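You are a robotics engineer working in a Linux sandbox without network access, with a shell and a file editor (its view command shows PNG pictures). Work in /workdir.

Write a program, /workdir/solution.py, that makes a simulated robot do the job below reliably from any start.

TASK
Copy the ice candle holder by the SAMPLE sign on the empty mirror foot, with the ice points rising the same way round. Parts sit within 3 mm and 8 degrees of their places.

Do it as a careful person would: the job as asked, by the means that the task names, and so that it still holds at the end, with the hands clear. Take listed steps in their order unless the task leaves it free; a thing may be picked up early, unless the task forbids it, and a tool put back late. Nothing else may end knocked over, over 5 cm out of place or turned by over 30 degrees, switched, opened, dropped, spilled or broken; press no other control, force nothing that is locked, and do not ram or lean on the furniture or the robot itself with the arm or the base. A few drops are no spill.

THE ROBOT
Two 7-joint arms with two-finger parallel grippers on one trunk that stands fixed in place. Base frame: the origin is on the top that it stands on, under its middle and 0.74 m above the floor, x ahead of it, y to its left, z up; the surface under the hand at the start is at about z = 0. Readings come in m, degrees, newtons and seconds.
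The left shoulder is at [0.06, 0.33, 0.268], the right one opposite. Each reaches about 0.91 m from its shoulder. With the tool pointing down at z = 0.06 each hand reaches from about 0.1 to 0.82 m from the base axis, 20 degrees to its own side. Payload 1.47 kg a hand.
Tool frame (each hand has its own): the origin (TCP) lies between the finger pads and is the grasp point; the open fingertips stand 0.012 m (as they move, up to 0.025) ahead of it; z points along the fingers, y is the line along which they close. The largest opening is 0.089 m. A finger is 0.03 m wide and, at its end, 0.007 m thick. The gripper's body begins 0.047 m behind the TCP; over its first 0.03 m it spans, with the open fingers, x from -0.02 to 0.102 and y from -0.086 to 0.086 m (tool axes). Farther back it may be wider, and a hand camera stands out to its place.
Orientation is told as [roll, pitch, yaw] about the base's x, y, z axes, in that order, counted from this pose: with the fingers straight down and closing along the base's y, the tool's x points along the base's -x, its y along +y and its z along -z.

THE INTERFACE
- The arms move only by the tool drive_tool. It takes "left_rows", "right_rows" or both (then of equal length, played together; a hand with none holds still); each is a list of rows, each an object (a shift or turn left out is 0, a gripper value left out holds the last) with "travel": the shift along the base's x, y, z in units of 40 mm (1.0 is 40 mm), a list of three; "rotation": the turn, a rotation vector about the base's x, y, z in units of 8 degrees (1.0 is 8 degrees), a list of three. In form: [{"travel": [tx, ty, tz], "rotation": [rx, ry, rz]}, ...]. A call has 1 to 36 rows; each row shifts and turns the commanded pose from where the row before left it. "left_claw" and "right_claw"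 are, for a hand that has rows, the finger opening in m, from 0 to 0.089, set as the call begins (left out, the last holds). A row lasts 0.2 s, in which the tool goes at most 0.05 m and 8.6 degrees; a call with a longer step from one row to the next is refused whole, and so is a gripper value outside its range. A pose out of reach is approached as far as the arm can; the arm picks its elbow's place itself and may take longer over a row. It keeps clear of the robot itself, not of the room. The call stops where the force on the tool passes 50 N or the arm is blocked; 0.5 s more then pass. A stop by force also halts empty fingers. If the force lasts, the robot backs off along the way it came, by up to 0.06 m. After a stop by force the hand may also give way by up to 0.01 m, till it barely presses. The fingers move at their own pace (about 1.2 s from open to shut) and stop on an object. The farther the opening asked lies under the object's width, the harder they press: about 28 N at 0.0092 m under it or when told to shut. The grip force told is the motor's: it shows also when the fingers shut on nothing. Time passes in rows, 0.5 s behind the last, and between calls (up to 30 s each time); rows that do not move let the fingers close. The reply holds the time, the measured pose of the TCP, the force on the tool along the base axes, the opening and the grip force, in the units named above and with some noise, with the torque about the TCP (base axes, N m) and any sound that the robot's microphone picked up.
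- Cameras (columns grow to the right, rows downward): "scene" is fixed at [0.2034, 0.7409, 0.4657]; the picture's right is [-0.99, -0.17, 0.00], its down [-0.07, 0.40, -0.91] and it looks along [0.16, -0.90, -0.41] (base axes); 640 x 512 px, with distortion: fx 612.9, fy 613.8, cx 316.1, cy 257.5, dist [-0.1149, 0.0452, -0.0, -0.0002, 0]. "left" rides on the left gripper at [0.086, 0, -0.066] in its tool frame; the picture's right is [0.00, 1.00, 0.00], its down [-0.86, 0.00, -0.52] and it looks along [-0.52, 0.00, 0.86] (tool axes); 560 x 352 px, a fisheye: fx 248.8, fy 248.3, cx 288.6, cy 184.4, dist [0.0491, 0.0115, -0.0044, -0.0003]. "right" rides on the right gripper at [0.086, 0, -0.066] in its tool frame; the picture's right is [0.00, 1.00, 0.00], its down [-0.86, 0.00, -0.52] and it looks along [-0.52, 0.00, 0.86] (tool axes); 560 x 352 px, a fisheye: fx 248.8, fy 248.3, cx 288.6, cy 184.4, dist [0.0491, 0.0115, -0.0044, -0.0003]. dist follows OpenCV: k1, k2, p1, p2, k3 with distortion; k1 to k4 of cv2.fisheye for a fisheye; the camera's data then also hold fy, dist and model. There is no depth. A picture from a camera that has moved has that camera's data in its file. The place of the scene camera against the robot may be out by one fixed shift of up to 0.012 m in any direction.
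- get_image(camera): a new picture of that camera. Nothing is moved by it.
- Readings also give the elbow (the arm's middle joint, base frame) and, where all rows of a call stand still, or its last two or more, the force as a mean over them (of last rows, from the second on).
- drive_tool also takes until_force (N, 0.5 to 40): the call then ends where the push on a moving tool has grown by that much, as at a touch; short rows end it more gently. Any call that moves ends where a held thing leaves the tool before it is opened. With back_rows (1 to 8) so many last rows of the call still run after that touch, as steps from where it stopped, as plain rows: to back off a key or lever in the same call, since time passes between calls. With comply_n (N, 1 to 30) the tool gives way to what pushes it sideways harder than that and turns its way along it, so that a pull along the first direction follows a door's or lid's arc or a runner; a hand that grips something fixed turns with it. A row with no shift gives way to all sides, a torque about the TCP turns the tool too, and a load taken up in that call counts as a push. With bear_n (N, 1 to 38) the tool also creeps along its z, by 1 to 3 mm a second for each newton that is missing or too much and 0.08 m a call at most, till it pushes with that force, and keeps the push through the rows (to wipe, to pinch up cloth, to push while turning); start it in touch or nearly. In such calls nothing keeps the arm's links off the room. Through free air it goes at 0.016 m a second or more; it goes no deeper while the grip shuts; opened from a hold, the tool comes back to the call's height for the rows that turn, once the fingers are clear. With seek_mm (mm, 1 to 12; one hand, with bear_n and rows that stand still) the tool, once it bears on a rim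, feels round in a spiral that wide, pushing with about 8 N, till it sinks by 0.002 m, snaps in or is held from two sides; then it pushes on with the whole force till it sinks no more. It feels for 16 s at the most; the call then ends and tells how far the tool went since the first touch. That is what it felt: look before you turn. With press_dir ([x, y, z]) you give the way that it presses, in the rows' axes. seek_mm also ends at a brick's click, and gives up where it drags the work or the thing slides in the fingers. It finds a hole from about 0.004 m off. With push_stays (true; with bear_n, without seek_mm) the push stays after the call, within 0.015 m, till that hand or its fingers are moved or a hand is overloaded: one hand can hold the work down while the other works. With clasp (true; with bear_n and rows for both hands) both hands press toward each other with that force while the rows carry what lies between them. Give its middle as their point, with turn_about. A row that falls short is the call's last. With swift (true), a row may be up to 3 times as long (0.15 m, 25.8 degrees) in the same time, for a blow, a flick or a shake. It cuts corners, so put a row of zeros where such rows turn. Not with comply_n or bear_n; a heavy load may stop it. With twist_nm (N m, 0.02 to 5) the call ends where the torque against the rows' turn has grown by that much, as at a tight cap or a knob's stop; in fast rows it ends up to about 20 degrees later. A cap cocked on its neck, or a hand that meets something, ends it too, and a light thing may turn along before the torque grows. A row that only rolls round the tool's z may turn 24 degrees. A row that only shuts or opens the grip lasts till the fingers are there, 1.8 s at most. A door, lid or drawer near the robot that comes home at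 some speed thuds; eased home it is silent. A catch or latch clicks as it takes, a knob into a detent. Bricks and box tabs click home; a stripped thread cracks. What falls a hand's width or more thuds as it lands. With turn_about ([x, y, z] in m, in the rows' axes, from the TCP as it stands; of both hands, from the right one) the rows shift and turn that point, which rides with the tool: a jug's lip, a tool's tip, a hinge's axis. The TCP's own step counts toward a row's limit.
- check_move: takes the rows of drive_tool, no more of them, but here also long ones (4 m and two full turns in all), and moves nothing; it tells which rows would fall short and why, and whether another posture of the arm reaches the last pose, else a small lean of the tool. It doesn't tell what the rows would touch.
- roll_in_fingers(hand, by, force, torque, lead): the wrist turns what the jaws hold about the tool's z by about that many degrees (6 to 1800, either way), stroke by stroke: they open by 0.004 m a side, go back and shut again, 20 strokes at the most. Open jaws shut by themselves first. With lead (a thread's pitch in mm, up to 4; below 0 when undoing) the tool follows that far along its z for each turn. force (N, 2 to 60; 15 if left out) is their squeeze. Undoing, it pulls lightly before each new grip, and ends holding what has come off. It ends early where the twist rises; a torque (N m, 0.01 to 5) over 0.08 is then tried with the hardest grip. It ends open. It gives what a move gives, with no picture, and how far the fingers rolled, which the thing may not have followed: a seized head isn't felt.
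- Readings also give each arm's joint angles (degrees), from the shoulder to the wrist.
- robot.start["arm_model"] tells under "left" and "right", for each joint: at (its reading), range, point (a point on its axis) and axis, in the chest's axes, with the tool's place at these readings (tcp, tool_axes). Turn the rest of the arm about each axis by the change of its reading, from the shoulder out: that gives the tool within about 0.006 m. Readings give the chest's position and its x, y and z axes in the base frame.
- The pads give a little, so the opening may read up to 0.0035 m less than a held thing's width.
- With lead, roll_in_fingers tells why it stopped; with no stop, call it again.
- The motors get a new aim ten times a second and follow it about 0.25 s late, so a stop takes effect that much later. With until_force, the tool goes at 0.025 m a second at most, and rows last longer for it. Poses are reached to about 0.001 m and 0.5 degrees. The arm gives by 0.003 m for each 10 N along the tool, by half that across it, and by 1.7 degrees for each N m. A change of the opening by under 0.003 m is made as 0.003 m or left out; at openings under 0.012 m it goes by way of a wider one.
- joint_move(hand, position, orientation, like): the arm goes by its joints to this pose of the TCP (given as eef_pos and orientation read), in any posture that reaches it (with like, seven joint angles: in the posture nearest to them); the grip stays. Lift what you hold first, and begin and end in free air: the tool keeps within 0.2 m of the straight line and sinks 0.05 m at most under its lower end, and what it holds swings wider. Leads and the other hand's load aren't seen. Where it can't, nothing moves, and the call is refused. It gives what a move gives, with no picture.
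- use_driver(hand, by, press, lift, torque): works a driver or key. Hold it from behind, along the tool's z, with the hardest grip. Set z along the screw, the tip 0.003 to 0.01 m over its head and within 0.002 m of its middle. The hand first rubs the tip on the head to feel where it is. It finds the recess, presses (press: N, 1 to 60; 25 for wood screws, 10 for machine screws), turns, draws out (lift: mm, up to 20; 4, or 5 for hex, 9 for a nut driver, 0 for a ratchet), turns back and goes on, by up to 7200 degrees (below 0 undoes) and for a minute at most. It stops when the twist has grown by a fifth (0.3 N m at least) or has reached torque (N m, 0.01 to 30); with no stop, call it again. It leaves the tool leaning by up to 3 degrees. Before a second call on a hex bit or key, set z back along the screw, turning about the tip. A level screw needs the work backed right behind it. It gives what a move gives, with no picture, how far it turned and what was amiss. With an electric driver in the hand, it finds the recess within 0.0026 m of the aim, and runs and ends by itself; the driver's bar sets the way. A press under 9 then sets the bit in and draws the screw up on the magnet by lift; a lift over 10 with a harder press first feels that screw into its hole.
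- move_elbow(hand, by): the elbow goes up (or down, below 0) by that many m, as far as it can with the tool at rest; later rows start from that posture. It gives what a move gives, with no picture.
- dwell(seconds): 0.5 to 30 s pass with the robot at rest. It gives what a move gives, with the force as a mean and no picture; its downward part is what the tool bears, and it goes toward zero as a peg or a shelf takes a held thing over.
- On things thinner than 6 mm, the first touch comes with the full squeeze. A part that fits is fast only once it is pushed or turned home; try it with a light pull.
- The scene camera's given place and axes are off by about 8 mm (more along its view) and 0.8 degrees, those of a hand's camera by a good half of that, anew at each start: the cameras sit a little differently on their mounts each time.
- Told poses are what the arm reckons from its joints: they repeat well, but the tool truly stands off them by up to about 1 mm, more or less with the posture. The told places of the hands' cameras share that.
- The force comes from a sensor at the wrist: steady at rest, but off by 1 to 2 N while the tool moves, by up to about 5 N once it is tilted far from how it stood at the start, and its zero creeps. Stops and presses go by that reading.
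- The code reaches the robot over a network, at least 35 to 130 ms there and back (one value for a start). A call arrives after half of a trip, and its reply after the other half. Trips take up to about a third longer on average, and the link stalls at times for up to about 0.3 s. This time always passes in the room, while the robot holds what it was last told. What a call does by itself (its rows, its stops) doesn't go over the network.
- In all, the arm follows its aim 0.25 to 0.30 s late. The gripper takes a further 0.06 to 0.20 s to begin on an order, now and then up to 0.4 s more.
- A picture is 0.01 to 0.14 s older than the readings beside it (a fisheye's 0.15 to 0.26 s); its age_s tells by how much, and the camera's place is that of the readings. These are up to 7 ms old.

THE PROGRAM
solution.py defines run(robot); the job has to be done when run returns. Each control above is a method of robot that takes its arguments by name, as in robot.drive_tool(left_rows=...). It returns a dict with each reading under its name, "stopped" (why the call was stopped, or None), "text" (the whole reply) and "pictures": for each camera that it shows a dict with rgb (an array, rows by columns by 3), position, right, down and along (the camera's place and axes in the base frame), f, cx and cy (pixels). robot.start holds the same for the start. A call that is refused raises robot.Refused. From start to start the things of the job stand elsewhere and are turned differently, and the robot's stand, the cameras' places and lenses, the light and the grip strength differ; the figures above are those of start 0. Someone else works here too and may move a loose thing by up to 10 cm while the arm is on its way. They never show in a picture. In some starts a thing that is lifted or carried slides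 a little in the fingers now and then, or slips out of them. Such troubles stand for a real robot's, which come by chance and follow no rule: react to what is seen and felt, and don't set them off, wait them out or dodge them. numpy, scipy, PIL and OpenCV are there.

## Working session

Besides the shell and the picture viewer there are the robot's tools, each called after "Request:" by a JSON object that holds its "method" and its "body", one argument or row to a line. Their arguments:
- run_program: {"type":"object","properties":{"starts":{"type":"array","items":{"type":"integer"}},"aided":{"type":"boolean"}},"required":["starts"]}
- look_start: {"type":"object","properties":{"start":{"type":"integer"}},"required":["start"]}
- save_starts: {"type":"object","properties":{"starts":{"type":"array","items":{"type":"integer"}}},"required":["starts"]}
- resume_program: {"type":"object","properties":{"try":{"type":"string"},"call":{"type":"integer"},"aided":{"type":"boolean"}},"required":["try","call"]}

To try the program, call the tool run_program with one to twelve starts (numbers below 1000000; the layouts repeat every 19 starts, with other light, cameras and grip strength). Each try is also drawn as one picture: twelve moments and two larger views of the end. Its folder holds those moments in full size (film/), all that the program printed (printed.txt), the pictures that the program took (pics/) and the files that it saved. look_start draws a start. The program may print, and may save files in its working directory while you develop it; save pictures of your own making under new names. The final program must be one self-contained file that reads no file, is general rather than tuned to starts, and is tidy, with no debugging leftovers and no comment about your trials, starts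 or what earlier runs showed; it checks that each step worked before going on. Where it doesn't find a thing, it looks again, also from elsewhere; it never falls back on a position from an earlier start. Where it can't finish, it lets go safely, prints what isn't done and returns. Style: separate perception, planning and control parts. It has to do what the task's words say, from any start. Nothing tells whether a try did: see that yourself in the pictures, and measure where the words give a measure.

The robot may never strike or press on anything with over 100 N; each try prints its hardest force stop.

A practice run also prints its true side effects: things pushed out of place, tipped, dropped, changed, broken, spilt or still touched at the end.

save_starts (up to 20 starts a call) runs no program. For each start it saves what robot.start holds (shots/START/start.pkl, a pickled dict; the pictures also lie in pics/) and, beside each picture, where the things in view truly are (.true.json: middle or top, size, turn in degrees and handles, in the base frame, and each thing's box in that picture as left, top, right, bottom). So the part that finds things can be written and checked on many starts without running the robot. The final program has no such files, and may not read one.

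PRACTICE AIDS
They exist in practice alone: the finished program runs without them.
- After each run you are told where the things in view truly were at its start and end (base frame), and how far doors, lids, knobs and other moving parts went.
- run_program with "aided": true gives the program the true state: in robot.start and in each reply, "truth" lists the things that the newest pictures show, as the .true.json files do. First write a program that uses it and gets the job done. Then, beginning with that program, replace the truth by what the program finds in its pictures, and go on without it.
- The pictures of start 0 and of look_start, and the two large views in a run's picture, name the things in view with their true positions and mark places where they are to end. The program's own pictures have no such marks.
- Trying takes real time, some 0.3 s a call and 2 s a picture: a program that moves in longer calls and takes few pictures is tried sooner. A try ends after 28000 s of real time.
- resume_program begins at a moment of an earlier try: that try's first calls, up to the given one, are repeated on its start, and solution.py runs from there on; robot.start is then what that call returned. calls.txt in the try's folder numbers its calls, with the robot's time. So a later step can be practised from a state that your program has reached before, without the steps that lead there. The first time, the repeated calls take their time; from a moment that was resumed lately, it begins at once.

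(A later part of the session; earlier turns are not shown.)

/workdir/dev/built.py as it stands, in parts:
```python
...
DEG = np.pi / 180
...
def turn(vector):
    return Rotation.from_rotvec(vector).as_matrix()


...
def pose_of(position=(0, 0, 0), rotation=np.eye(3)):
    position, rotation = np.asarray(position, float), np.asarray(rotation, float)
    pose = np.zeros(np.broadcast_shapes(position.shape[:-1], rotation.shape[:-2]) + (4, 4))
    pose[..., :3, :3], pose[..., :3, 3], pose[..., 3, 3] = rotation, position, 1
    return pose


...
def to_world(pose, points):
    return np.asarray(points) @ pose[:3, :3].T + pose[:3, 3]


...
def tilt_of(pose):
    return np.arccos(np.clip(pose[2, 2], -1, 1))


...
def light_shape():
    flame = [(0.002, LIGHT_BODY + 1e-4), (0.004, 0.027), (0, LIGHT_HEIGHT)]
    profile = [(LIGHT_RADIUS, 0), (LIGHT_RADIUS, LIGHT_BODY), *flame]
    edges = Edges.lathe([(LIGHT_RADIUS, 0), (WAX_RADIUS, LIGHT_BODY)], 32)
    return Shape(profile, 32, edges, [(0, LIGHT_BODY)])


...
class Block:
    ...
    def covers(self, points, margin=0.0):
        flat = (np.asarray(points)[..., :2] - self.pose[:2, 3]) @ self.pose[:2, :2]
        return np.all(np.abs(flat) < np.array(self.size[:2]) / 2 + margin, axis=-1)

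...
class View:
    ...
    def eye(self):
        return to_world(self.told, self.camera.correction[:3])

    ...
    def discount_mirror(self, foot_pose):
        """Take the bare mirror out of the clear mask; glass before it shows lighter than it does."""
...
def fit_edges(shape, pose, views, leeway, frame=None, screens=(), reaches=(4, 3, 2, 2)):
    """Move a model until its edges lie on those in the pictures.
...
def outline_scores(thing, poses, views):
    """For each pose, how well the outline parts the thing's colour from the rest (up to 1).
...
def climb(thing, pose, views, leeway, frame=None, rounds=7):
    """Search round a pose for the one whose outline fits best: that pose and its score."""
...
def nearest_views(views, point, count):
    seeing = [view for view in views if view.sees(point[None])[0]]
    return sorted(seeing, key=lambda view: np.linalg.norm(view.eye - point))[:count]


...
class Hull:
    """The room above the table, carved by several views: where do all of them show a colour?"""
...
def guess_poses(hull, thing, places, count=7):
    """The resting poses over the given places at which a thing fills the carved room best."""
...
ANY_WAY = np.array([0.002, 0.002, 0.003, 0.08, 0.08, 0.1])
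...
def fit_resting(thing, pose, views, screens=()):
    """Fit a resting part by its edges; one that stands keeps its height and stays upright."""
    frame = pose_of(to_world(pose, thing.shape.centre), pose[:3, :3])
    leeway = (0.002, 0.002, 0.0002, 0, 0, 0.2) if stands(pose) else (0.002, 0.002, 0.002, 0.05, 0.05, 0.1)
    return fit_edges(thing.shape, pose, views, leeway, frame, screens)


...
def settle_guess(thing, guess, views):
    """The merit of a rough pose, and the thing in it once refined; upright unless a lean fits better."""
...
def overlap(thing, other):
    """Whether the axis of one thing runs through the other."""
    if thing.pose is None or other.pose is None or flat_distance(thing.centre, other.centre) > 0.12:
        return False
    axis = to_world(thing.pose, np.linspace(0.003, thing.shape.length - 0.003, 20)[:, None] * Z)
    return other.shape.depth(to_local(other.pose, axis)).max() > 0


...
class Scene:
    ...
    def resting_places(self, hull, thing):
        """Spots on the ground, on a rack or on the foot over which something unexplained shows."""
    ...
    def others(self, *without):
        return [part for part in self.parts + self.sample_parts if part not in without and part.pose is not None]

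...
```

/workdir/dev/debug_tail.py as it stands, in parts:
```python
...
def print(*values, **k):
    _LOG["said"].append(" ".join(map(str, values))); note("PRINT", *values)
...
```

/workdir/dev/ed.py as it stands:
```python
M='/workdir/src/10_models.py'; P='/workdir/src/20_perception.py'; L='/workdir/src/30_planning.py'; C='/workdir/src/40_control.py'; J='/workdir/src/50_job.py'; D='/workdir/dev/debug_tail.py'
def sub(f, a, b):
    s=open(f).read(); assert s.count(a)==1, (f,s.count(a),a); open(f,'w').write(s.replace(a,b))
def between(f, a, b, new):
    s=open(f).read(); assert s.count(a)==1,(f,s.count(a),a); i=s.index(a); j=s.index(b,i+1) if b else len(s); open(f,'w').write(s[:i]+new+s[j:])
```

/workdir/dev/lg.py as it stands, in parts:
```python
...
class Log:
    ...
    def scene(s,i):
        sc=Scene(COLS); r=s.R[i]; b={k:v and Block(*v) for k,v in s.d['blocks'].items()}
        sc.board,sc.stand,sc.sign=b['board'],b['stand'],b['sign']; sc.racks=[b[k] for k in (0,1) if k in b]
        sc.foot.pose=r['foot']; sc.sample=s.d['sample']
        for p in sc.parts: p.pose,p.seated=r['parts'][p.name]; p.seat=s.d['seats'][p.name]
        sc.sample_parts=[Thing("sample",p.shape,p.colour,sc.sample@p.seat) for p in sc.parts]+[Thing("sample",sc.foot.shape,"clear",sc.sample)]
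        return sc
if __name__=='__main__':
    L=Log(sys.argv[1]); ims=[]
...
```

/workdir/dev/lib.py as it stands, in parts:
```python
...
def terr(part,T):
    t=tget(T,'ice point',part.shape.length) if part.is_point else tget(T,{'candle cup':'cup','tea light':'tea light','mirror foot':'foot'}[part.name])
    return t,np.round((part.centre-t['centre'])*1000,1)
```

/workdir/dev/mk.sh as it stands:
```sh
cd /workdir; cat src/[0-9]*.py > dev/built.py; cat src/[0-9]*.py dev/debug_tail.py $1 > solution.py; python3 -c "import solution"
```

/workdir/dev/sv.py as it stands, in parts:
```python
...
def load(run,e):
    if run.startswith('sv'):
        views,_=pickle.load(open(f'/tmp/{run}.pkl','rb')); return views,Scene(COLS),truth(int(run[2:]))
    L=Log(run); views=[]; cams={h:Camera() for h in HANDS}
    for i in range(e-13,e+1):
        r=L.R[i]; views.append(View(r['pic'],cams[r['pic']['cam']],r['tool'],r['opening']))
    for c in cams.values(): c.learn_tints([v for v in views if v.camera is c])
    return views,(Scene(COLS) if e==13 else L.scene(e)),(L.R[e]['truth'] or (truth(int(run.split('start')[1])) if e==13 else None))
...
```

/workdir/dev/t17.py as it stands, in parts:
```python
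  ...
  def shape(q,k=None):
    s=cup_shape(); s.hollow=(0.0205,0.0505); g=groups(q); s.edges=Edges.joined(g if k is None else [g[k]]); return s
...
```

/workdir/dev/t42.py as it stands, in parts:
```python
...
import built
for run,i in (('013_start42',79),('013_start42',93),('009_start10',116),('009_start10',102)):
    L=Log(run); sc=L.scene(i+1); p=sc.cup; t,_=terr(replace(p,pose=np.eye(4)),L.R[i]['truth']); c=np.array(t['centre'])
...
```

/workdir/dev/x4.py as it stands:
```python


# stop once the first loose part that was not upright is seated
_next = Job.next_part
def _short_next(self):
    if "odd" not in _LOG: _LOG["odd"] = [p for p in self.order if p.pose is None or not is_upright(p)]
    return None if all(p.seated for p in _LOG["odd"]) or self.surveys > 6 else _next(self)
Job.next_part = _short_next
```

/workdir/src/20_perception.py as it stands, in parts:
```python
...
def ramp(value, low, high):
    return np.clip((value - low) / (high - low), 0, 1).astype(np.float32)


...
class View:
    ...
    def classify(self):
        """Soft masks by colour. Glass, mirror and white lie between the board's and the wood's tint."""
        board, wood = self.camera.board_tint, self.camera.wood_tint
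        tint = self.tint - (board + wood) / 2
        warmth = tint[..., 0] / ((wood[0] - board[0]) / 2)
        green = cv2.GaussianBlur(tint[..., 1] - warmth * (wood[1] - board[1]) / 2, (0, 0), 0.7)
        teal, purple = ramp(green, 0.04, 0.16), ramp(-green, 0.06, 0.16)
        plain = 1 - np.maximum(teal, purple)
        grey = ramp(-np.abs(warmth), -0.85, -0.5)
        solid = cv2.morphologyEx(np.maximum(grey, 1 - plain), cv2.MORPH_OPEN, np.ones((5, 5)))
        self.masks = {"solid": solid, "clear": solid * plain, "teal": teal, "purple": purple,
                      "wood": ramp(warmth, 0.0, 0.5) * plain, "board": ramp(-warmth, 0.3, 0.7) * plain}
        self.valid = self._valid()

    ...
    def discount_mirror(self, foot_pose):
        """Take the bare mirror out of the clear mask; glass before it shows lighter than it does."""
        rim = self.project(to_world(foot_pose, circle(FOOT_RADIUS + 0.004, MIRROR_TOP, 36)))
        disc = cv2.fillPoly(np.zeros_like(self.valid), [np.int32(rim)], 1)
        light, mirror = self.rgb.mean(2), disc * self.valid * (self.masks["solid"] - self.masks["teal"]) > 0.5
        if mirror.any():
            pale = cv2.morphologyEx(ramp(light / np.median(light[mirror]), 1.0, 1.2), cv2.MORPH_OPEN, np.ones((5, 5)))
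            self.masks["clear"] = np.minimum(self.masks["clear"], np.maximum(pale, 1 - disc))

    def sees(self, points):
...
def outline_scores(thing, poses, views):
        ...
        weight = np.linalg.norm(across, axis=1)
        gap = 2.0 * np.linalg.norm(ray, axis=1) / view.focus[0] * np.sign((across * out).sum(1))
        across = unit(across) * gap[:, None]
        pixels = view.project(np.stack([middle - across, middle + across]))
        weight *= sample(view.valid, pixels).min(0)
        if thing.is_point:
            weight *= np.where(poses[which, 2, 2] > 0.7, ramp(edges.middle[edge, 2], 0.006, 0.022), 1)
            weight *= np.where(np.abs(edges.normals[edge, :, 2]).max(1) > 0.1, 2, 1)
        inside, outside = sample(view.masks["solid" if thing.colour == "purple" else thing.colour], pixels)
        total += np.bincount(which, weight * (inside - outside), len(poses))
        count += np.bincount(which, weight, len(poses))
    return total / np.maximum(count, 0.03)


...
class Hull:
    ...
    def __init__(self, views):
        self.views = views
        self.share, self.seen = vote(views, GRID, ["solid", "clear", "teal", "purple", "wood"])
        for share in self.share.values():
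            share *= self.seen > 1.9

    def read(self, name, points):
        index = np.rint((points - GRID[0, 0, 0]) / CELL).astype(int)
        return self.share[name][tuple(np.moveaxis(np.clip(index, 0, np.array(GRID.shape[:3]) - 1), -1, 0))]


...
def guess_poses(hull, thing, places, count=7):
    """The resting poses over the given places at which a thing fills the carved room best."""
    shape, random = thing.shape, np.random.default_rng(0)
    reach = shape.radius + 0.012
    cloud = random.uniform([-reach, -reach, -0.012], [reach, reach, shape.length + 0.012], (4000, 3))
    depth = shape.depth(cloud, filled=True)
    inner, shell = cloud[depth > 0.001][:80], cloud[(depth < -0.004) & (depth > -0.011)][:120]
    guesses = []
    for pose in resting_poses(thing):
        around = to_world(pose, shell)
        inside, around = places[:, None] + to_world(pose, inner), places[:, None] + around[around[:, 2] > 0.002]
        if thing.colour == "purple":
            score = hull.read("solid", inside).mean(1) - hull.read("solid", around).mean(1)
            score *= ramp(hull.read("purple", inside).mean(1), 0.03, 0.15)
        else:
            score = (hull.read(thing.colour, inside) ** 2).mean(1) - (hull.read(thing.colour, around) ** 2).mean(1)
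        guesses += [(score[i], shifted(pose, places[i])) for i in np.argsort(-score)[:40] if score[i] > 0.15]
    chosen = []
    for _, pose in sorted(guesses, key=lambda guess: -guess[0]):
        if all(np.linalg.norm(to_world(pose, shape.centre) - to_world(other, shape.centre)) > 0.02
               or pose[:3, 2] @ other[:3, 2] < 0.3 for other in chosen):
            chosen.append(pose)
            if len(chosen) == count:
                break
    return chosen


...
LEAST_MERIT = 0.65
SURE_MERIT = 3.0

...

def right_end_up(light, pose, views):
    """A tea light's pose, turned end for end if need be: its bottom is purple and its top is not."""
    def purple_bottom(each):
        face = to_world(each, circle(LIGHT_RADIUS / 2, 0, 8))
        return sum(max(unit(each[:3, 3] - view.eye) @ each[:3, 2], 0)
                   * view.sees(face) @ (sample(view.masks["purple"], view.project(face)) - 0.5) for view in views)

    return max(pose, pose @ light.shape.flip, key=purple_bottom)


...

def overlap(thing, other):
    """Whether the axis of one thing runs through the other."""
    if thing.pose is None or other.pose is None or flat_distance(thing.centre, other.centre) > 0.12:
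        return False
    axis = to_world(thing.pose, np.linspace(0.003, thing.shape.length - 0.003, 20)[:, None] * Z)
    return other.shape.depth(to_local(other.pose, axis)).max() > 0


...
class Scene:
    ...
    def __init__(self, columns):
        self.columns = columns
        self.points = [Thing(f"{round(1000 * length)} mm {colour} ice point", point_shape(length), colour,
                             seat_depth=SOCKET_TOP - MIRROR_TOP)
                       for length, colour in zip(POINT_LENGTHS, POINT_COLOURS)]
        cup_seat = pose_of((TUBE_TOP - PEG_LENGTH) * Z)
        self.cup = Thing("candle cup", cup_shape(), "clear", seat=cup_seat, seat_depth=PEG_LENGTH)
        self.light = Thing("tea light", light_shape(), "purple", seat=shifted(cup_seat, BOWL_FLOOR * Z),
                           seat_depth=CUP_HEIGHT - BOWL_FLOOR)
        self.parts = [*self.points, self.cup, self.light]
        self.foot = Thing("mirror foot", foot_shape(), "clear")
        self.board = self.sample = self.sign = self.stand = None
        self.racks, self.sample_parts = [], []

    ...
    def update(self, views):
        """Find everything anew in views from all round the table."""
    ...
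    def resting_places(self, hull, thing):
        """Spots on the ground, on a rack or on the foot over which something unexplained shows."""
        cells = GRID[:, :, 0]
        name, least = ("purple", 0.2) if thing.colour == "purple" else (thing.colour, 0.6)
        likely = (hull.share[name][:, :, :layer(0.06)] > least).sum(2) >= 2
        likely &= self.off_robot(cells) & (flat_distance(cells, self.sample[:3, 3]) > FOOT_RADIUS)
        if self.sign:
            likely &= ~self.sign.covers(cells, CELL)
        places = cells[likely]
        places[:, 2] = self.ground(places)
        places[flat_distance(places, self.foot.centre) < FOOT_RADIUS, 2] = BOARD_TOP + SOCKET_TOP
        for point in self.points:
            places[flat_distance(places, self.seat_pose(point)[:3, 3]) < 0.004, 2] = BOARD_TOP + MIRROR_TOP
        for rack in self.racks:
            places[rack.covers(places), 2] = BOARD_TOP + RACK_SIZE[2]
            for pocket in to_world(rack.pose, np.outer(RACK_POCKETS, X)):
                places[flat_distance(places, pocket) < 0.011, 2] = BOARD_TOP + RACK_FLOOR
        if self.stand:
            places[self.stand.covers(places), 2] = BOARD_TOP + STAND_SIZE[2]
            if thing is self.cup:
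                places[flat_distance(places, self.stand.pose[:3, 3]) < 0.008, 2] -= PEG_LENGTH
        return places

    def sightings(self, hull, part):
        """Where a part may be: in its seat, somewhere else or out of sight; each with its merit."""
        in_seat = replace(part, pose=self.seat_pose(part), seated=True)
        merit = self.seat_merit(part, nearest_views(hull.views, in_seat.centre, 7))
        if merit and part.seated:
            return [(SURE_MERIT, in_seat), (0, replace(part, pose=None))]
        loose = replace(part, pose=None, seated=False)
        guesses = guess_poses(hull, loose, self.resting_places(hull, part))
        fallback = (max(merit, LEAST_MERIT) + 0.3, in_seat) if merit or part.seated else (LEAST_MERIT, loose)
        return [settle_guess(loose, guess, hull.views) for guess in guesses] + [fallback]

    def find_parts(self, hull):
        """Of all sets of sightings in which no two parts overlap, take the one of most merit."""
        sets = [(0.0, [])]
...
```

```bash
cd /workdir/dev && export OMP_NUM_THREADS=1 && cat > t44.py <<'E'
from lg import *
import built
from multiprocessing import Pool
def tumbled(thing,guess,views,n=600,keep=2):
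    centre=to_world(guess,thing.shape.centre); rnd=np.random.default_rng(0)
    poses=pose_of(centre+rnd.normal(0,0.004,(n,3)),Rotation.random(n,random_state=1).as_matrix())@pose_of(-thing.shape.centre)
    s=outline_scores(thing,poses,nearest_views(views,centre,7))
    return [climb(thing,poses[i],nearest_views(views,centre,7),ANY_WAY*2.5)[0] for i in np.argsort(-s)[:keep]]
def job(a):
    run,i=a; out=''
    L=Log(run); sc=L.scene(i+1); p=sc.cup; t,_=terr(replace(p,pose=np.eye(4)),L.R[i]['truth']); c=np.array(t['centre'])
    V=[L[j] for j in range(i-13,i+1)]
    for v in V: v.discount_mirror(sc.foot.pose)
    hull=Hull(V); pl=sc.resting_places(hull,p); out+=f'{run} {i} tilt {t["tilt"]}\n'; t0=time.time()
    rec=[]; built.note=lambda *a: rec.append(a)
    for g0 in guess_poses(hull,p,pl,7):
      for g in tumbled(p,g0,V):
        m,q=settle_guess(p,g,V); 
        if m>0.45: out+=f'   {(to_world(g0,p.shape.centre)-c)*1000} {rec[-1][2]:.2f} {rec[-1][3]:.2f} = {m:.2f} {(q.centre-c)*1000} {tilt_of(q.pose)/DEG:.0f} ov {any(overlap(q,o) for o in sc.others(p))}\n'
    return out+'%.0fs'%(time.time()-t0)
if __name__=='__main__':
  with Pool(2) as P:
    for o in P.map(job,(('013_start42',79),('013_start42',93),('013_start42',107),('013_start42',121),('009_start10',116),('009_start10',102))): print(o)
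E
timeout 560 python3 t44.py
```

```text
013_start42 79 tilt 96
   [ 3.    0.   -0.03] 0.39 0.20 = 0.59 [0.09 2.25 2.67] 64 ov False
   [ 3.    0.   -0.03] 0.39 0.21 = 0.59 [0.1  2.29 2.65] 63 ov False
   [ -1.  -12.    6.9] 0.29 0.28 = 0.57 [-0.27  1.25  2.14] 131 ov False
   [ -1.  -12.    6.9] 0.28 0.27 = 0.55 [ 1.73  5.2  -4.89] 165 ov False
   [ 139.   -268.    -20.23] 0.43 0.15 = 0.58 [ 134.96 -256.33  -15.07] 57 ov True
   [ 139.   -268.    -20.23] 0.42 0.14 = 0.56 [ 134.85 -259.37  -13.05] 38 ov True
   [ 131.  -244.   -13.3] 0.42 0.13 = 0.55 [ 134.84 -258.99  -12.83] 39 ov True
   [ 131.  -244.   -13.3] 0.37 0.26 = 0.62 [ 133.99 -257.57  -13.08] 114 ov True
   [15.  -4.   6.9] 0.38 0.21 = 0.59 [-0.    1.79  3.54] 62 ov False
   [15.  -4.   6.9] 0.33 0.17 = 0.50 [-0.03  2.28  4.93] 36 ov False
   [ 123.  -264.   -13.3] 0.40 0.14 = 0.54 [ 134.61 -255.38  -12.98] 70 ov True
   [ 123.  -264.   -13.3] 0.38 0.29 = 0.67 [ 134.05 -260.02  -15.29] 123 ov True
6s
013_start42 93 tilt 96
   [ 3.    0.   -0.03] 0.37 0.31 = 0.68 [ 0.38  1.5  -0.1 ] 82 ov False
   [ 3.    0.   -0.03] 0.36 0.24 = 0.60 [ 0.12  3.18 -0.59] 71 ov False
   [-5.  -8.   6.9] 0.39 0.44 = 0.83 [0.11 0.2  0.38] 98 ov False
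   [-5.  -8.   6.9] 0.26 0.23 = 0.49 [ -2.02 -10.31   3.86] 129 ov False
   [ 139.   -272.    -20.23] 0.34 0.17 = 0.52 [ 137.43 -255.76  -13.69] 68 ov True
   [ 139.   -272.    -20.23] 0.35 0.25 = 0.60 [ 133.73 -258.11  -14.39] 127 ov True
   [ 131.  -244.   -13.3] 0.35 0.11 = 0.45 [ 133.29 -257.69  -11.3 ] 49 ov True
   [ 131.  -244.   -13.3] 0.35 0.26 = 0.61 [ 134.43 -257.97  -14.96] 126 ov True
   [ 3.   4.  14.7] 0.31 0.20 = 0.52 [0.9  2.18 6.17] 51 ov False
   [ 3.   4.  14.7] 0.36 0.31 = 0.67 [ 0.42  1.49 -0.08] 82 ov False
6s
013_start42 107 tilt 96
   [3.  4.  6.9] 0.39 0.45 = 0.84 [ 0.31 -0.04  0.17] 99 ov False
   [3.  4.  6.9] 0.33 0.37 = 0.70 [ 0.3   2.04 -1.06] 87 ov False
   [-13.   -8.    6.9] 0.25 0.24 = 0.49 [ 0.25 -0.16 -4.13] 165 ov False
   [-13.   -8.    6.9] 0.24 0.22 = 0.46 [-1.44  3.31  5.17] 148 ov False
   [ 3.   8.  14.7] 0.36 0.38 = 0.74 [ 0.24 -0.05  1.23] 93 ov False
   [ 3.   8.  14.7] 0.30 0.32 = 0.62 [-0.3   0.85 -2.98] 123 ov False
   [15.    0.   -0.03] 0.27 0.19 = 0.46 [ 0.33  0.22 -0.91] 45 ov False
   [15.    0.   -0.03] 0.29 0.22 = 0.51 [-0.12  2.88  0.35] 67 ov False
   [ 127.  -244.   -13.3] 0.39 0.12 = 0.51 [ 133.14 -258.59  -12.11] 43 ov True
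   [ 127.  -244.   -13.3] 0.36 0.28 = 0.64 [ 133.14 -257.31  -13.6 ] 122 ov True
   [ 135.   -268.    -20.23] 0.34 0.11 = 0.45 [ 132.77 -259.7   -16.25] 64 ov True
   [ 135.   -268.    -20.23] 0.34 0.17 = 0.50 [ 134.91 -258.29  -14.14] 111 ov True
6s
013_start42 121 tilt 96
   [ 3.    0.   -0.03] 0.38 0.21 = 0.59 [0.13 2.15 3.54] 64 ov False
   [ 3.    0.   -0.03] 0.38 0.21 = 0.59 [0.11 1.87 3.47] 63 ov False
   [ -1.  -12.    6.9] 0.36 0.35 = 0.71 [-0.33  2.27  5.22] 125 ov False
   [ -1.  -12.    6.9] 0.28 0.28 = 0.55 [-2.66 -9.97  1.55] 129 ov False
   [ 139.   -272.    -20.23] 0.38 0.23 = 0.62 [ 133.59 -257.46  -13.08] 114 ov True
   [ 139.   -272.    -20.23] 0.39 0.13 = 0.53 [ 133.19 -258.99  -12.07] 39 ov True
   [15.  -4.   6.9] 0.38 0.21 = 0.59 [0.17 2.03 3.46] 64 ov False
   [15.  -4.   6.9] 0.33 0.16 = 0.49 [-0.24  2.33  6.08] 37 ov False
   [ 131.  -244.   -13.3] 0.39 0.11 = 0.51 [ 133.3  -258.55  -16.76] 56 ov True
   [ 131.  -244.   -13.3] 0.38 0.23 = 0.61 [ 134.12 -260.44  -14.7 ] 113 ov True
   [ 3.   4.  14.7] 0.38 0.21 = 0.59 [0.09 1.81 3.53] 63 ov False
   [ 3.   4.  14.7] 0.38 0.21 = 0.59 [0.11 1.93 3.86] 63 ov False
6s
009_start10 116 tilt 76
   [-13.  168.  -12.3] 0.27 0.25 = 0.52 [ -3.93 184.43  -9.93] 151 ov False
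   [-13.  168.  -12.3] 0.27 0.20 = 0.46 [ -4.87 183.36 -32.35] 162 ov False
   [ 7.   4.  15.7] 0.29 0.17 = 0.46 [1.79 4.   2.07] 43 ov False
   [ 7.   4.  15.7] 0.30 0.16 = 0.46 [ 7.63 -1.81  1.83] 72 ov False
   [-9.  -8.   7.9] 0.31 0.16 = 0.47 [2.48 2.95 2.43] 35 ov False
   [-9.  -8.   7.9] 0.30 0.27 = 0.56 [1.56 2.78 3.4 ] 142 ov False
   [59.  40.  15.7] 0.29 0.23 = 0.52 [62.09 35.71 13.63] 170 ov True
6s
009_start10 102 tilt 76
   [-13.  168.  -12.3] 0.29 0.23 = 0.52 [ -4.43 181.74 -11.61] 143 ov False
   [-13.  168.  -12.3] 0.28 0.23 = 0.51 [ -4.48 181.82 -12.29] 143 ov False
   [59.  36.  15.7] 0.29 0.25 = 0.54 [61.29 35.12 14.27] 171 ov True
   [59.  36.  15.7] 0.30 0.25 = 0.55 [61.56 34.12 13.39] 170 ov True
   [-9.  -4.   7.9] 0.37 0.44 = 0.80 [-0.65  0.05  0.64] 77 ov False
   [-9.  -4.   7.9] 0.35 0.16 = 0.51 [2.42 1.29 6.65] 25 ov False
   [ 7.   4.  15.7] 0.29 0.20 = 0.49 [ 3.48 -3.57  8.06] 78 ov False
   [ 7.   4.  15.7] 0.35 0.18 = 0.53 [2.54 2.73 3.65] 39 ov False
   [167.   136.   -19.23] 0.29 0.17 = 0.46 [147.34 134.72 -25.69] 69 ov True
   [ 355.  -516.   -12.5] 0.32 0.14 = 0.47 [ 392.07 -521.22  -15.24] 117 ov False
   [63. 36.  6.] 0.30 0.25 = 0.55 [61.52 34.12 13.17] 170 ov True
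   [63. 36.  6.] 0.30 0.16 = 0.45 [64.62 39.64 -6.42] 27 ov True
5s
```

```bash
cd /workdir/dev && export OMP_NUM_THREADS=1 && cat > t44.py <<'E'
from lg import *
import built
from multiprocessing import Pool
def tumble(thing,views):
    views=nearest_views(views,thing.centre,7)
    turns=[turn(yaw*Z)@turn(tilt*Y) for tilt in np.arange(20,170,20)*DEG for yaw in np.linspace(0,2*np.pi,round(18*np.sin(tilt)),False)]
    starts=pose_of(thing.centre,turns)@pose_of(-thing.shape.centre)
    fits=[fit_edges(thing.shape,s,views,(0.003,)*3+(0.1,)*3,pose_of(thing.centre),(),(6,4,3)) for s in starts]
    merit=outline_scores(thing,np.array([f.pose for f in fits]),views)+[f.agreement for f in fits]
    fits=[fit_resting(thing,fits[i].pose,views) for i in np.argsort(-merit)[:4]]
    merit=outline_scores(thing,np.array([f.pose for f in fits]),views)+[f.agreement for f in fits]
    return merit.max(),replace(thing,pose=fits[merit.argmax()].pose)
def job(a):
    run,i=a; out=''
    L=Log(run); sc=L.scene(i+1); p=sc.cup; t,_=terr(replace(p,pose=np.eye(4)),L.R[i]['truth']); c=np.array(t['centre'])
    V=[L[j] for j in range(i-13,i+1)]
    for v in V: v.discount_mirror(sc.foot.pose)
    hull=Hull(V); pl=sc.resting_places(hull,p); out+=f'{run} {i} tilt {t["tilt"]}\n'; t0=time.time()
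    rec=[]; built.note=lambda *a: rec.append(a)
    for g0 in guess_poses(hull,p,pl,7):
        m0,q0=settle_guess(p,g0,V); m,q=tumble(q0,V)
        out+=f'   {(q0.centre-c)*1000} {m0:.2f} -> {m:.2f} {(q.centre-c)*1000} {tilt_of(q.pose)/DEG:.0f} ov {any(overlap(q,o) for o in sc.others(p))}\n'
    return out+'%.0fs'%(time.time()-t0)
if __name__=='__main__':
  with Pool(2) as P:
    for o in P.map(job,(('013_start42',79),('013_start42',93),('013_start42',107),('013_start42',121),('009_start10',116),('009_start10',102))): print(o)
E
timeout 560 python3 t44.py
```

```text
013_start42 79 tilt 96
   [ -59.31 -247.79   -1.57] 0.38 -> 0.45 [ -58.68 -247.75   -7.39] 164 ov True
   [0.15 2.15 1.89] 0.59 -> 0.76 [-0.13 -0.42  0.04] 97 ov False
   [ -0.75 -15.94   7.23] 0.37 -> 0.43 [ -1.96 -13.64  10.81] 134 ov False
   [ 132.82 -259.22  -17.91] 0.49 -> 0.67 [ 134.26 -259.39  -15.34] 129 ov True
   [ 127.29 -236.08  -13.23] 0.49 -> 0.53 [ 127.71 -234.    -11.72] 116 ov True
   [20.34 -6.99  5.2 ] 0.34 -> 0.35 [20.16 -8.1   5.65] 77 ov False
   [ 134.26 -255.69  -12.08] 0.49 -> 0.63 [ 134.68 -258.34  -14.87] 128 ov True
38s
013_start42 93 tilt 96
   [0.28 1.99 0.15] 0.66 -> 0.80 [0.14 0.24 0.2 ] 98 ov False
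   [ 0.46  2.19 -0.82] 0.55 -> 0.79 [0.11 0.24 0.22] 98 ov False
   [ 135.62 -277.03  -26.3 ] 0.35 -> 0.43 [ 137.13 -278.29  -27.27] 38 ov True
   [ 18.64 -14.13   8.94] 0.36 -> 0.34 [ 18.74 -11.34   8.28] 79 ov False
   [ 130.54 -236.9   -14.34] 0.36 -> 0.38 [ 131.59 -240.73  -12.94] 137 ov True
   [ -59.25 -247.39   -1.59] 0.29 -> 0.41 [ -59.98 -249.65   -7.17] 169 ov True
   [-0.24 -1.87 14.72] 0.37 -> 0.54 [0.3  2.24 9.6 ] 112 ov False
40s
013_start42 107 tilt 96
   [0.31 0.11 1.24] 0.69 -> 0.75 [ 0.23 -0.39  0.37] 98 ov False
   [-12.38  -7.52   6.93] 0.29 -> 0.36 [-12.08  -8.61   7.33] 139 ov False
   [ -61.85 -245.54   -1.45] 0.29 -> 0.40 [ -61.19 -248.35   -9.7 ] 158 ov True
   [-3.47  5.91 14.75] 0.33 -> 0.45 [-2.69  4.29 17.72] 124 ov False
   [22.14 -1.2  -7.42] 0.29 -> 0.29 [ 24.34   0.02 -10.53] 65 ov False
   [ 127.26 -236.98  -13.27] 0.45 -> 0.50 [ 128.19 -236.81  -12.79] 123 ov True
   [ 132.63 -257.56  -15.18] 0.47 -> 0.68 [ 133.19 -259.    -15.46] 125 ov True
37s
013_start42 121 tilt 96
   [-0.02  1.46  2.48] 0.58 -> 0.71 [-0.25 -0.38 -0.67] 97 ov False
   [ -59.04 -247.23   -1.52] 0.37 -> 0.44 [ -62.85 -248.41   -5.95] 116 ov True
   [ -0.14 -17.08   8.18] 0.37 -> 0.39 [ -0.55 -14.28  10.54] 136 ov False
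   [ 133.07 -257.27  -15.88] 0.46 -> 0.66 [ 134.01 -259.42  -14.86] 128 ov True
   [20.17 -6.08  6.61] 0.34 -> 0.36 [23.47 -4.92  2.44] 118 ov False
   [ 129.42 -237.13  -14.99] 0.41 -> 0.46 [ 131.38 -237.99  -15.2 ] 121 ov True
   [ 0.    3.11 14.66] 0.34 -> 0.67 [-1.25  4.02  9.71] 116 ov False
39s
009_start10 116 tilt 76
   [ 76.43 123.18 -14.69] 0.33 -> 0.43 [ 77.31 125.99 -15.84] 94 ov True
   [ -7.97 176.   -15.19] 0.26 -> 0.37 [ -6.17 177.86 -24.02] 138 ov False
   [ 5.48  2.39 15.67] 0.32 -> 0.48 [4.03 2.55 8.18] 166 ov False
   [-13.26  -7.07   5.61] 0.35 -> 0.37 [-12.15  -7.74   6.61] 141 ov False
   [ 94.02 115.46 -11.44] 0.30 -> 0.42 [ 89.27 120.35  -8.25] 61 ov True
   [  5.44 245.9  -21.75] 0.26 -> 0.33 [  3.96 240.72 -16.73] 154 ov False
   [62.31 35.2  15.6 ] 0.48 -> 0.52 [62.73 33.72 14.02] 164 ov True
38s
009_start10 102 tilt 76
   [ -7.18 176.24 -14.1 ] 0.32 -> 0.45 [ -2.79 180.11 -24.92] 144 ov False
   [61.28 36.04 15.73] 0.52 -> 0.52 [59.54 36.23 14.87] 158 ov True
   [-12.52  -7.42   2.86] 0.36 -> 0.36 [-14.3   -7.34  -0.54] 94 ov False
   [ 5.7   3.51 15.69] 0.41 -> 0.52 [4.45 2.8  8.94] 115 ov False
   [160.04 135.03 -21.78] 0.28 -> 0.44 [158.59 139.58 -28.75] 156 ov True
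   [ 356.23 -502.49    0.  ] 0.28 -> 0.50 [ 363.5  -501.32    7.94] 109 ov False
   [63.91 37.29  5.97] 0.29 -> 0.48 [62.39 39.62 -0.06] 33 ov True
35s
```

```bash
cd /workdir/dev && export OMP_NUM_THREADS=1 && cat > /tmp/e2.py <<'E'
from ed import *
sub(P,'''def overlap(thing, other):''','''def tumble(thing, views):
    """Try all ways in which a thing may lean near its pose: the best merit, and the thing in that pose."""
    shape, views = thing.shape, nearest_views(views, thing.centre, 7)
    centre = to_world(climb(thing, thing.pose, views, np.repeat([0.005, 0.7], 3), rounds=12)[0], shape.centre)
    turns = [turn(yaw * Z) @ turn(tilt * Y) for tilt in np.arange(20, 170, 20) * DEG
             for yaw in np.linspace(0, 2 * np.pi, round(18 * np.sin(tilt)), False)]
    poses = pose_of(centre, turns) @ pose_of(-shape.centre)
    for reaches in ((6, 4, 3), (4, 3, 2, 2)):
        fits = [fit_edges(shape, pose, views, np.repeat([0.003, 0.1], 3), pose_of(centre), (), reaches)
                for pose in poses]
        poses = np.array([fit.pose for fit in fits])
        merits = outline_scores(thing, poses, views) + [fit.agreement for fit in fits]
        poses = poses[np.argsort(-merits)[:4]]
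    return merits.max(), replace(thing, pose=poses[0])


def overlap(thing, other):''')
sub(P,'''        guesses = guess_poses(hull, loose, self.resting_places(hull, part))
        fallback = (max(merit, LEAST_MERIT) + 0.3, in_seat) if merit or part.seated else (LEAST_MERIT, loose)
        return [settle_guess(loose, guess, hull.views) for guess in guesses] + [fallback]
''','''        guesses = guess_poses(hull, loose, self.resting_places(hull, part))
        found = [settle_guess(loose, guess, hull.views) for guess in guesses]
        if part is self.cup and all(each < GOOD_MERIT for each, _ in found):
            found += [tumble(seen, hull.views) for _, seen in found]
        return found + [(max(merit, LEAST_MERIT) + 0.3, in_seat) if merit or part.seated else (LEAST_MERIT, loose)]
''')
sub(P,'''SURE_MERIT = 3.0''','''GOOD_MERIT = 0.9
SURE_MERIT = 3.0''')
E
PYTHONPATH=. python3 /tmp/e2.py; sh mk.sh; python3 - <<'E'
s=open('t44.py').read()
a=s.index('def tumble'); b=s.index('def job')
open('t44.py','w').write(s[:a]+s[b:].replace("out+=f'   {(q0","if m>0.55: out+=f'   {(q0"))
E
timeout 560 python3 t44.py
```

```text
013_start42 79 tilt 96
   [0.15 2.15 1.89] 0.59 -> 0.71 [-0.18 -0.53  0.06] 97 ov False
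   [ 132.82 -259.22  -17.91] 0.49 -> 0.67 [ 134.25 -259.61  -15.12] 128 ov True
   [ 134.26 -255.69  -12.08] 0.49 -> 0.66 [ 134.25 -259.51  -15.37] 129 ov True
39s
013_start42 93 tilt 96
   [0.28 1.99 0.15] 0.66 -> 0.80 [0.07 0.29 0.13] 99 ov False
   [ 0.46  2.19 -0.82] 0.55 -> 0.80 [0.12 0.26 0.19] 98 ov False
   [-0.24 -1.87 14.72] 0.37 -> 0.80 [0.13 0.23 0.22] 98 ov False
41s
013_start42 107 tilt 96
   [0.31 0.11 1.24] 0.69 -> 0.78 [ 0.25  1.53 -1.43] 92 ov False
   [-3.47  5.91 14.75] 0.33 -> 0.75 [ 0.26 -0.21  0.33] 98 ov False
   [ 132.63 -257.56  -15.18] 0.47 -> 0.68 [ 133.09 -259.01  -15.27] 125 ov True
37s
013_start42 121 tilt 96
   [-0.02  1.46  2.48] 0.58 -> 0.75 [-0.21 -0.36 -0.69] 97 ov False
   [ 133.07 -257.27  -15.88] 0.46 -> 0.66 [ 134.01 -259.51  -14.84] 127 ov True
   [ 0.    3.11 14.66] 0.34 -> 0.71 [-1.22  3.57  6.19] 112 ov False
37s
009_start10 116 tilt 76
   [ 5.48  2.39 15.67] 0.32 -> 0.72 [-0.88  0.1   1.61] 76 ov False
   [-13.26  -7.07   5.61] 0.35 -> 0.70 [-0.87  0.01  1.69] 76 ov False
38s
009_start10 102 tilt 76
   [-12.52  -7.42   2.86] 0.36 -> 0.76 [-0.97  0.12  1.77] 68 ov False
   [ 5.7   3.51 15.69] 0.41 -> 0.80 [ 0.42  0.54 -1.67] 72 ov False
   [ 356.23 -502.49    0.  ] 0.28 -> 0.73 [ 366.87 -499.02   10.95] 140 ov False
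34s
```

```bash
cd /workdir/dev && export OMP_NUM_THREADS=1 && cat > /tmp/e3.py <<'E'
from ed import *
sub(P,'''for _, seen in found]''','''for _, seen in found if self.board.covers(seen.centre)]''')
E
PYTHONPATH=. python3 /tmp/e3.py; sh mk.sh dev/x4.py; timeout 500 python3 sv.py 013_start42:3:4:5 009_start10:-1; python3 t34.py 013_start42:94:6 | cut -c1-200 | head -20
```

```text
('013_start42', 79)  worst 0.9 blocks 4 47s
('013_start42', 93)  worst 0.9 blocks 4 48s
('013_start42', 107)  worst 1.0 blocks 4 48s
('009_start10', 158) 
   BAD tea light [-20.6 -17.8  44. ] tilt 0 true 52 worst 44.0 blocks 4 47sTraceback (most recent call last):
  File "/workdir/dev/t34.py", line 16, in <module>
    print(a,p.name,p.centre*1000,p.pose[:3,2]); show(sc,p)
                   ^^^^^^^^
  File "/workdir/dev/built.py", line 316, in centre
    return to_world(self.pose, self.shape.centre)
  File "/workdir/dev/built.py", line 118, in to_world
    return np.asarray(points) @ pose[:3, :3].T + pose[:3, 3]
                                ~~~~^^^^^^^^
TypeError: 'NoneType' object is not subscriptable
```

```bash
cd /workdir/dev && export OMP_NUM_THREADS=1 && cat > t45.py <<'E'
from sv import *
views,sc,T=load('009_start10',158)
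print([(p.name,p.seated) for p in sc.parts])
for t in T:
    if 'light' in t['name'] or 'cup' in t['name']: print(t['name'],t['centre'],t['tilt'])
def nt(*a):
    if a[0]=='option' and a[1].name=='tea light': print(terr(a[1],T)[1],tilt_of(a[1].pose)/DEG,a[2:])
    if a[0]=='seated?': print(a[1].name,a[2])
built.note=nt
sc.update(views)
print([(p.name,p.seated) for p in sc.parts])
E
python3 t45.py; python3 lg.py 009_start10 146 153
```

```text
[('42 mm clear ice point', True), ('54 mm teal ice point', True), ('66 mm clear ice point', True), ('78 mm teal ice point', True), ('90 mm clear ice point', True), ('102 mm teal ice point', False), ('candle cup', False), ('tea light', True)]
stemmed candle cup [0.341, 0.004, 0.043] 76
purple tea light [0.383, 0.034, 0.045] 52
42 mm clear ice point 1.1579690853586702
54 mm teal ice point 1.3765159164918987
66 mm clear ice point 1.1671058514500208
78 mm teal ice point 1.4873719576834408
90 mm clear ice point 1.1233158871761895
102 mm teal ice point 0.18425314935723563
candle cup 0.05790334469916289
[-28.5  21.4  23.6] 0.0 (np.float64(0.1396794976526782), np.float64(0.20937663335705003))
[('42 mm clear ice point', True), ('54 mm teal ice point', True), ('66 mm clear ice point', True), ('78 mm teal ice point', True), ('90 mm clear ice point', True), ('102 mm teal ice point', False), ('candle cup', False), ('tea light', True)]
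```

View /workdir/v/a.png

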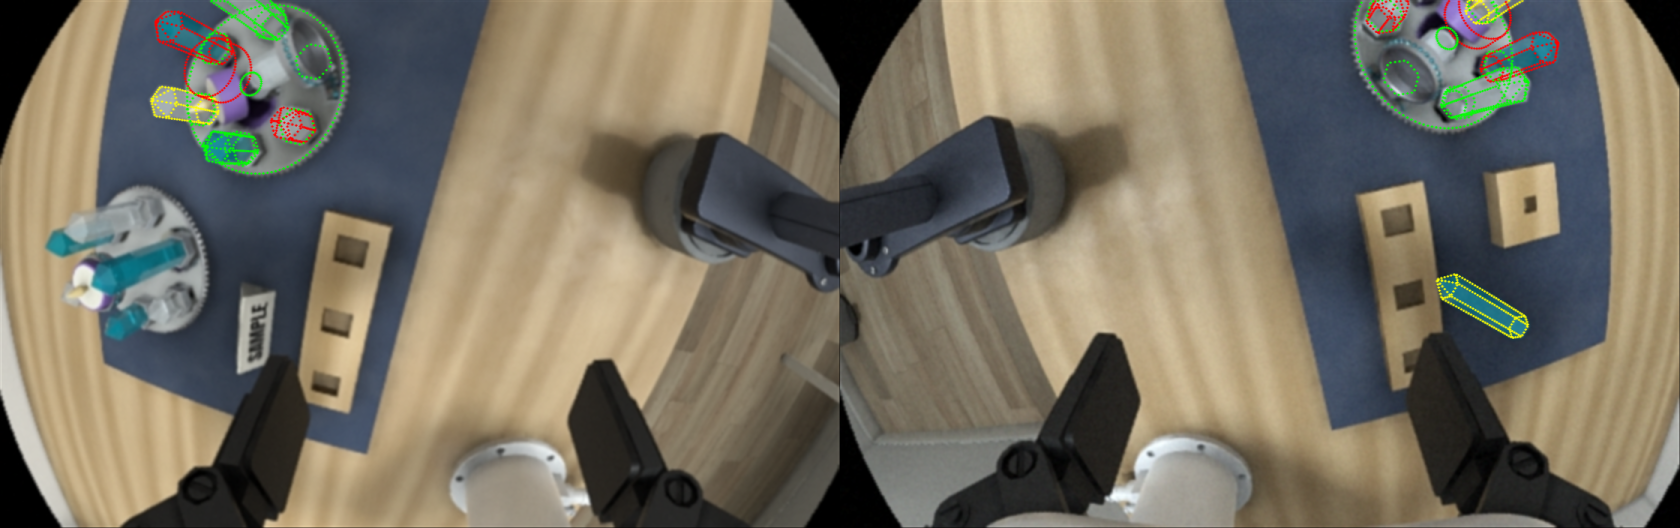

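```bash
cd /workdir/dev && export OMP_NUM_THREADS=1 && grep -n purple ../src/*.py | cut -c1-190; cat > /tmp/e4.py <<'E'
from ed import *
sub(P,'''        self.masks = {"solid": solid, "clear": solid * plain, "teal": teal, "purple": purple,
                      "wood": ramp(warmth, 0.0, 0.5) * plain, "board": ramp(-warmth, 0.3, 0.7) * plain}''',
'''        self.masks = {"solid": solid, "clear": solid * plain, "teal": teal,
                      "candle": solid * (1 - teal), "purple": purple,
                      "wood": ramp(warmth, 0.0, 0.5) * plain, "board": ramp(-warmth, 0.3, 0.7) * plain}''')
sub(P,'''        """Take the bare mirror out of the clear mask; glass before it shows lighter than it does."""''',
'''        """Take the bare mirror out of the parts' masks; glass and wax before it show lighter than it does."""''')
sub(P,'''            self.masks["clear"] = np.minimum(self.masks["clear"], np.maximum(pale, 1 - disc))
''','''            kept = np.maximum.reduce([pale, 1 - disc, self.masks["purple"]])
            self.masks.update({name: np.minimum(self.masks[name], kept) for name in ("clear", "candle")})
''')
sub(P,'''view.masks["solid" if thing.colour == "purple" else thing.colour]''','''view.masks[thing.colour]''')
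sub(P,'''["solid", "clear", "teal", "purple", "wood"]''','''["solid", "clear", "teal", "candle", "purple", "wood"]''')
sub(P,'''        if thing.colour == "purple":
            score = hull.read("solid", inside).mean(1) - hull.read("solid", around).mean(1)
            score *= ramp(hull.read("purple", inside).mean(1), 0.03, 0.15)
        else:
            score = (hull.read(thing.colour, inside) ** 2).mean(1) - (hull.read(thing.colour, around) ** 2).mean(1)
''','''        score = (hull.read(thing.colour, inside) ** 2).mean(1) - (hull.read(thing.colour, around) ** 2).mean(1)
        if thing.colour == "candle":
            score *= ramp(hull.read("purple", inside).mean(1), 0.03, 0.15)
''')
sub(P,'''    if thing.colour == "purple":
        pose = right_end_up''','''    if thing.colour == "candle":
        pose = right_end_up''')
sub(P,'''light_shape(), "purple"''','''light_shape(), "candle"''')
sub(P,'''if thing.colour == "purple" else (thing.colour, 0.6)''','''if thing is self.light else (thing.colour, 0.6)''')
sub(P,'''        if part is self.cup and all(each''','''        if not part.is_point and all(each''')
sub(P,'''    return merits.max(), replace(thing, pose=poses[0])''','''    return merits.max(), replace(thing, pose=right_end_up(thing, poses[0], views))''')
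sub(P,'''    if thing.colour == "candle":
        pose = right_end_up(thing, pose, views)
    fit = fit_resting(thing, pose, views)''','''    fit = fit_resting(thing, right_end_up(thing, pose, views), views)''')
sub(P,'''def right_end_up(light, pose, views):
    """A tea light's pose, turned end for end if need be: its bottom is purple and its top is not."""''','''def right_end_up(thing, pose, views):
    """The pose, for a tea light turned end for end if need be: its bottom is purple and its top is not."""''')
sub(P,'''    return max(pose, pose @ light.shape.flip, key=purple_bottom)''','''    return max(pose, pose @ thing.shape.flip, key=purple_bottom) if thing.colour == "candle" else pose''')
E
PYTHONPATH=. python3 /tmp/e4.py; sh mk.sh dev/x4.py; cat >> t45.py <<'E'
hull=Hull(views); sc.light.seated=False
for p in (sc.light,sc.cup):
  for m,s in sc.sightings(hull,p):
    if s.pose is not None: print(p.name,round(m,2),terr(s,T)[1],tilt_of(s.pose)/DEG)
E
python3 t45.py; grep -h "FORCED DROP tea\|found tea" ../runs/013*/notes.txt | grep -A1 FORCED | cut -c1-150
```

```text
../src/20_perception.py:78:        teal, purple = ramp(green, 0.04, 0.16), ramp(-green, 0.06, 0.16)
../src/20_perception.py:79:        plain = 1 - np.maximum(teal, purple)
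../src/20_perception.py:82:        self.masks = {"solid": solid, "clear": solid * plain, "teal": teal, "purple": purple,
../src/20_perception.py:312:        inside, outside = sample(view.masks["solid" if thing.colour == "purple" else thing.colour], pixels)
../src/20_perception.py:354:        self.share, self.seen = vote(views, GRID, ["solid", "clear", "teal", "purple", "wood"])
../src/20_perception.py:442:        if thing.colour == "purple":
../src/20_perception.py:444:            score *= ramp(hull.read("purple", inside).mean(1), 0.03, 0.15)
../src/20_perception.py:478:    """A tea light's pose, turned end for end if need be: its bottom is purple and its top is not."""
../src/20_perception.py:479:    def purple_bottom(each):
../src/20_perception.py:482:                   * view.sees(face) @ (sample(view.masks["purple"], view.project(face)) - 0.5) for view in views)
../src/20_perception.py:484:    return max(pose, pose @ light.shape.flip, key=purple_bottom)
../src/20_perception.py:487:def shows_purple_wall(pose, views):
../src/20_perception.py:490:    return vote(views, wall, ["purple"])[0]["purple"].mean() > 0.25
../src/20_perception.py:501:    if thing.colour == "purple":
../src/20_perception.py:548:        self.light = Thing("tea light", light_shape(), "purple", seat=shifted(cup_seat, BOWL_FLOOR * Z),
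../src/20_perception.py:620:        name, least = ("purple", 0.2) if thing.colour == "purple" else (thing.colour, 0.6)
../src/20_perception.py:686:        if part is self.light and not shows_purple_wall(seat, views):
[('42 mm clear ice point', True), ('54 mm teal ice point', True), ('66 mm clear ice point', True), ('78 mm teal ice point', True), ('90 mm clear ice point', True), ('102 mm teal ice point', False), ('candle cup', False), ('tea light', True)]
stemmed candle cup [0.341, 0.004, 0.043] 76
purple tea light [0.383, 0.034, 0.045] 52
42 mm clear ice point 1.1552005130341936
54 mm teal ice point 1.3765159164918987
66 mm clear ice point 1.1650357938808498
78 mm teal ice point 1.4873719576834408
90 mm clear ice point 1.1151534343546985
102 mm teal ice point 0.18425314935723563
candle cup 0.05943054735731672
[-0.8 -3.8 -0.5] 83.65282895492338 (np.float64(0.3707060864088567), np.float64(0.26208633919995206))
[-0.3  2.1  0.2] 78.03616580862182 (np.float64(0.32692049362658315), np.float64(0.234326792788421))
[-3.5  2.9  1.6] 87.98743575088034 (np.float64(0.281337983285967), np.float64(0.2598233444878133))
[ 0.6 -9.6  1.6] 73.61898088883353 (np.float64(0.2946912236193062), np.float64(0.2545294312518894))
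[-30.3 -23.5   2.3] 78.13343236541964 (np.float64(0.1945296485351639), np.float64(0.25377607912841166))
[ -7.2  -5.7 -18.3] 179.99999852122068 (np.float64(0.391672800932103), np.float64(0.3622072033527459))
[-11.4   6.7  -1.9] 82.69336463813133 (np.float64(0.3395465882626633), np.float64(0.2678638047999838))
[('42 mm clear ice point', True), ('54 mm teal ice point', True), ('66 mm clear ice point', True), ('78 mm teal ice point', True), ('90 mm clear ice point', True), ('102 mm teal ice point', False), ('candle cup', False), ('tea light', False)]
[-0.8 -3.8 -0.5] 83.65282895492338 (np.float64(0.3707060864088567), np.float64(0.26208633919995206))
[-0.3  2.1  0.2] 78.03616580862182 (np.float64(0.32692049362658315), np.float64(0.234326792788421))
[-3.5  2.9  1.6] 87.98743575088034 (np.float64(0.281337983285967), np.float64(0.2598233444878133))
[ 0.6 -9.6  1.6] 73.61898088883353 (np.float64(0.2946912236193062), np.float64(0.2545294312518894))
[-30.3 -23.5   2.3] 78.13343236541964 (np.float64(0.1945296485351639), np.float64(0.25377607912841166))
[ -7.2  -5.7 -18.3] 179.99999852122068 (np.float64(0.391672800932103), np.float64(0.3622072033527459))
[-11.4   6.7  -1.9] 82.69336463813133 (np.float64(0.3395465882626633), np.float64(0.2678638047999838))
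tea light 0.63 [-0.8 -3.8 -0.5] 83.65282895492338
tea light 0.56 [-0.3  2.1  0.2] 78.03616580862182
tea light 0.54 [-3.5  2.9  1.6] 87.98743575088034
tea light 0.55 [ 0.6 -9.6  1.6] 73.61898088883353
tea light 0.45 [-30.3 -23.5   2.3] 78.13343236541964
tea light 0.75 [ -7.2  -5.7 -18.3] 179.99999852122068
tea light 0.61 [-11.4   6.7  -1.9] 82.69336463813133
tea light 1.27 [-0.5  0.2  0.1] 53.855814258967904
tea light 1.31 [-0.6  0.2  0.4] 54.09925891465668
tea light 1.28 [-0.6  0.2  0.4] 54.37367382520331
tea light 1.28 [-0.5  0.2  0.1] 53.81850741994629
tea light 0.59 [-32.9 -29.7   7.8] 64.13563883605977
tea light 1.17 [-1.1  0.2 -0. ] 55.692553098313745
tea light 0.84 [-10.9  -1.1   5.2] 28.86050718533505
candle cup 0.06819084133218616
candle cup 0.3 [ -7.7 175.6 -14. ] 95.39126720020964
candle cup 0.33 [-11.9  -8.9   5.5] 98.29368605326704
candle cup 0.36 [ 5.4  1.9 15.6] 180.0
candle cup 0.28 [156.8 132.  -20.6] 75.53303181931948
candle cup 0.2 [  4.4 246.4 -21.6] 66.50794987619793
candle cup 0.22 [ -7.3 174.6 -16.1] 86.53510678989248
candle cup 0.31 [ 83.4 111.5 -11.5] 97.41268005223374
candle cup 0.44 [ -6.2 184.3 -27.6] 130.20567761065524
candle cup 0.71 [-1.   0.   1.2] 76.49178652288101
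candle cup 0.74 [-1.   0.2  0.8] 76.60915134449262
candle cup 0.45 [148.7 135.5 -28.2] 166.3104770037594
candle cup 0.43 [ -6.3 227.8 -31.8] 133.22039450476336
candle cup 0.47 [ -6.9 182.5 -26.5] 127.75037544158887
candle cup 0.4 [ 83.  122.8 -18.7] 137.30668995049248
  600 v100 FORCED DROP tea light at [212.1 -14.8 156.6] tilt 0.1 | err [-0.85 -0.76 -0.44] true tilt 0 0.1529
  655 v114 found tea light at [112.4 -44.7 19.5] tilt 0.0 | err [-0.56 0.30 -0.46] true tilt 0
--
  992 v179 FORCED DROP tea light at [344.8 12.0 156.7] tilt 0.1 | err [-0.17 -0.97 -0.28] true tilt 0 0.0184
 1045 v193 found tea light at [291.3 -65.7 27.9] tilt 87.8 | err [20.3 -4.7 1.9] true tilt 92
--
  814 v126 FORCED DROP tea light at [336.2 23.0 156.5] tilt 0.1 | err [0.15 -1.0 1.5] true tilt 2 0.01865
  869 v140 found tea light at [243.9 -86.1 35.1] tilt 27.4 | err [-0.13 0.91 1.1] true tilt 28
```

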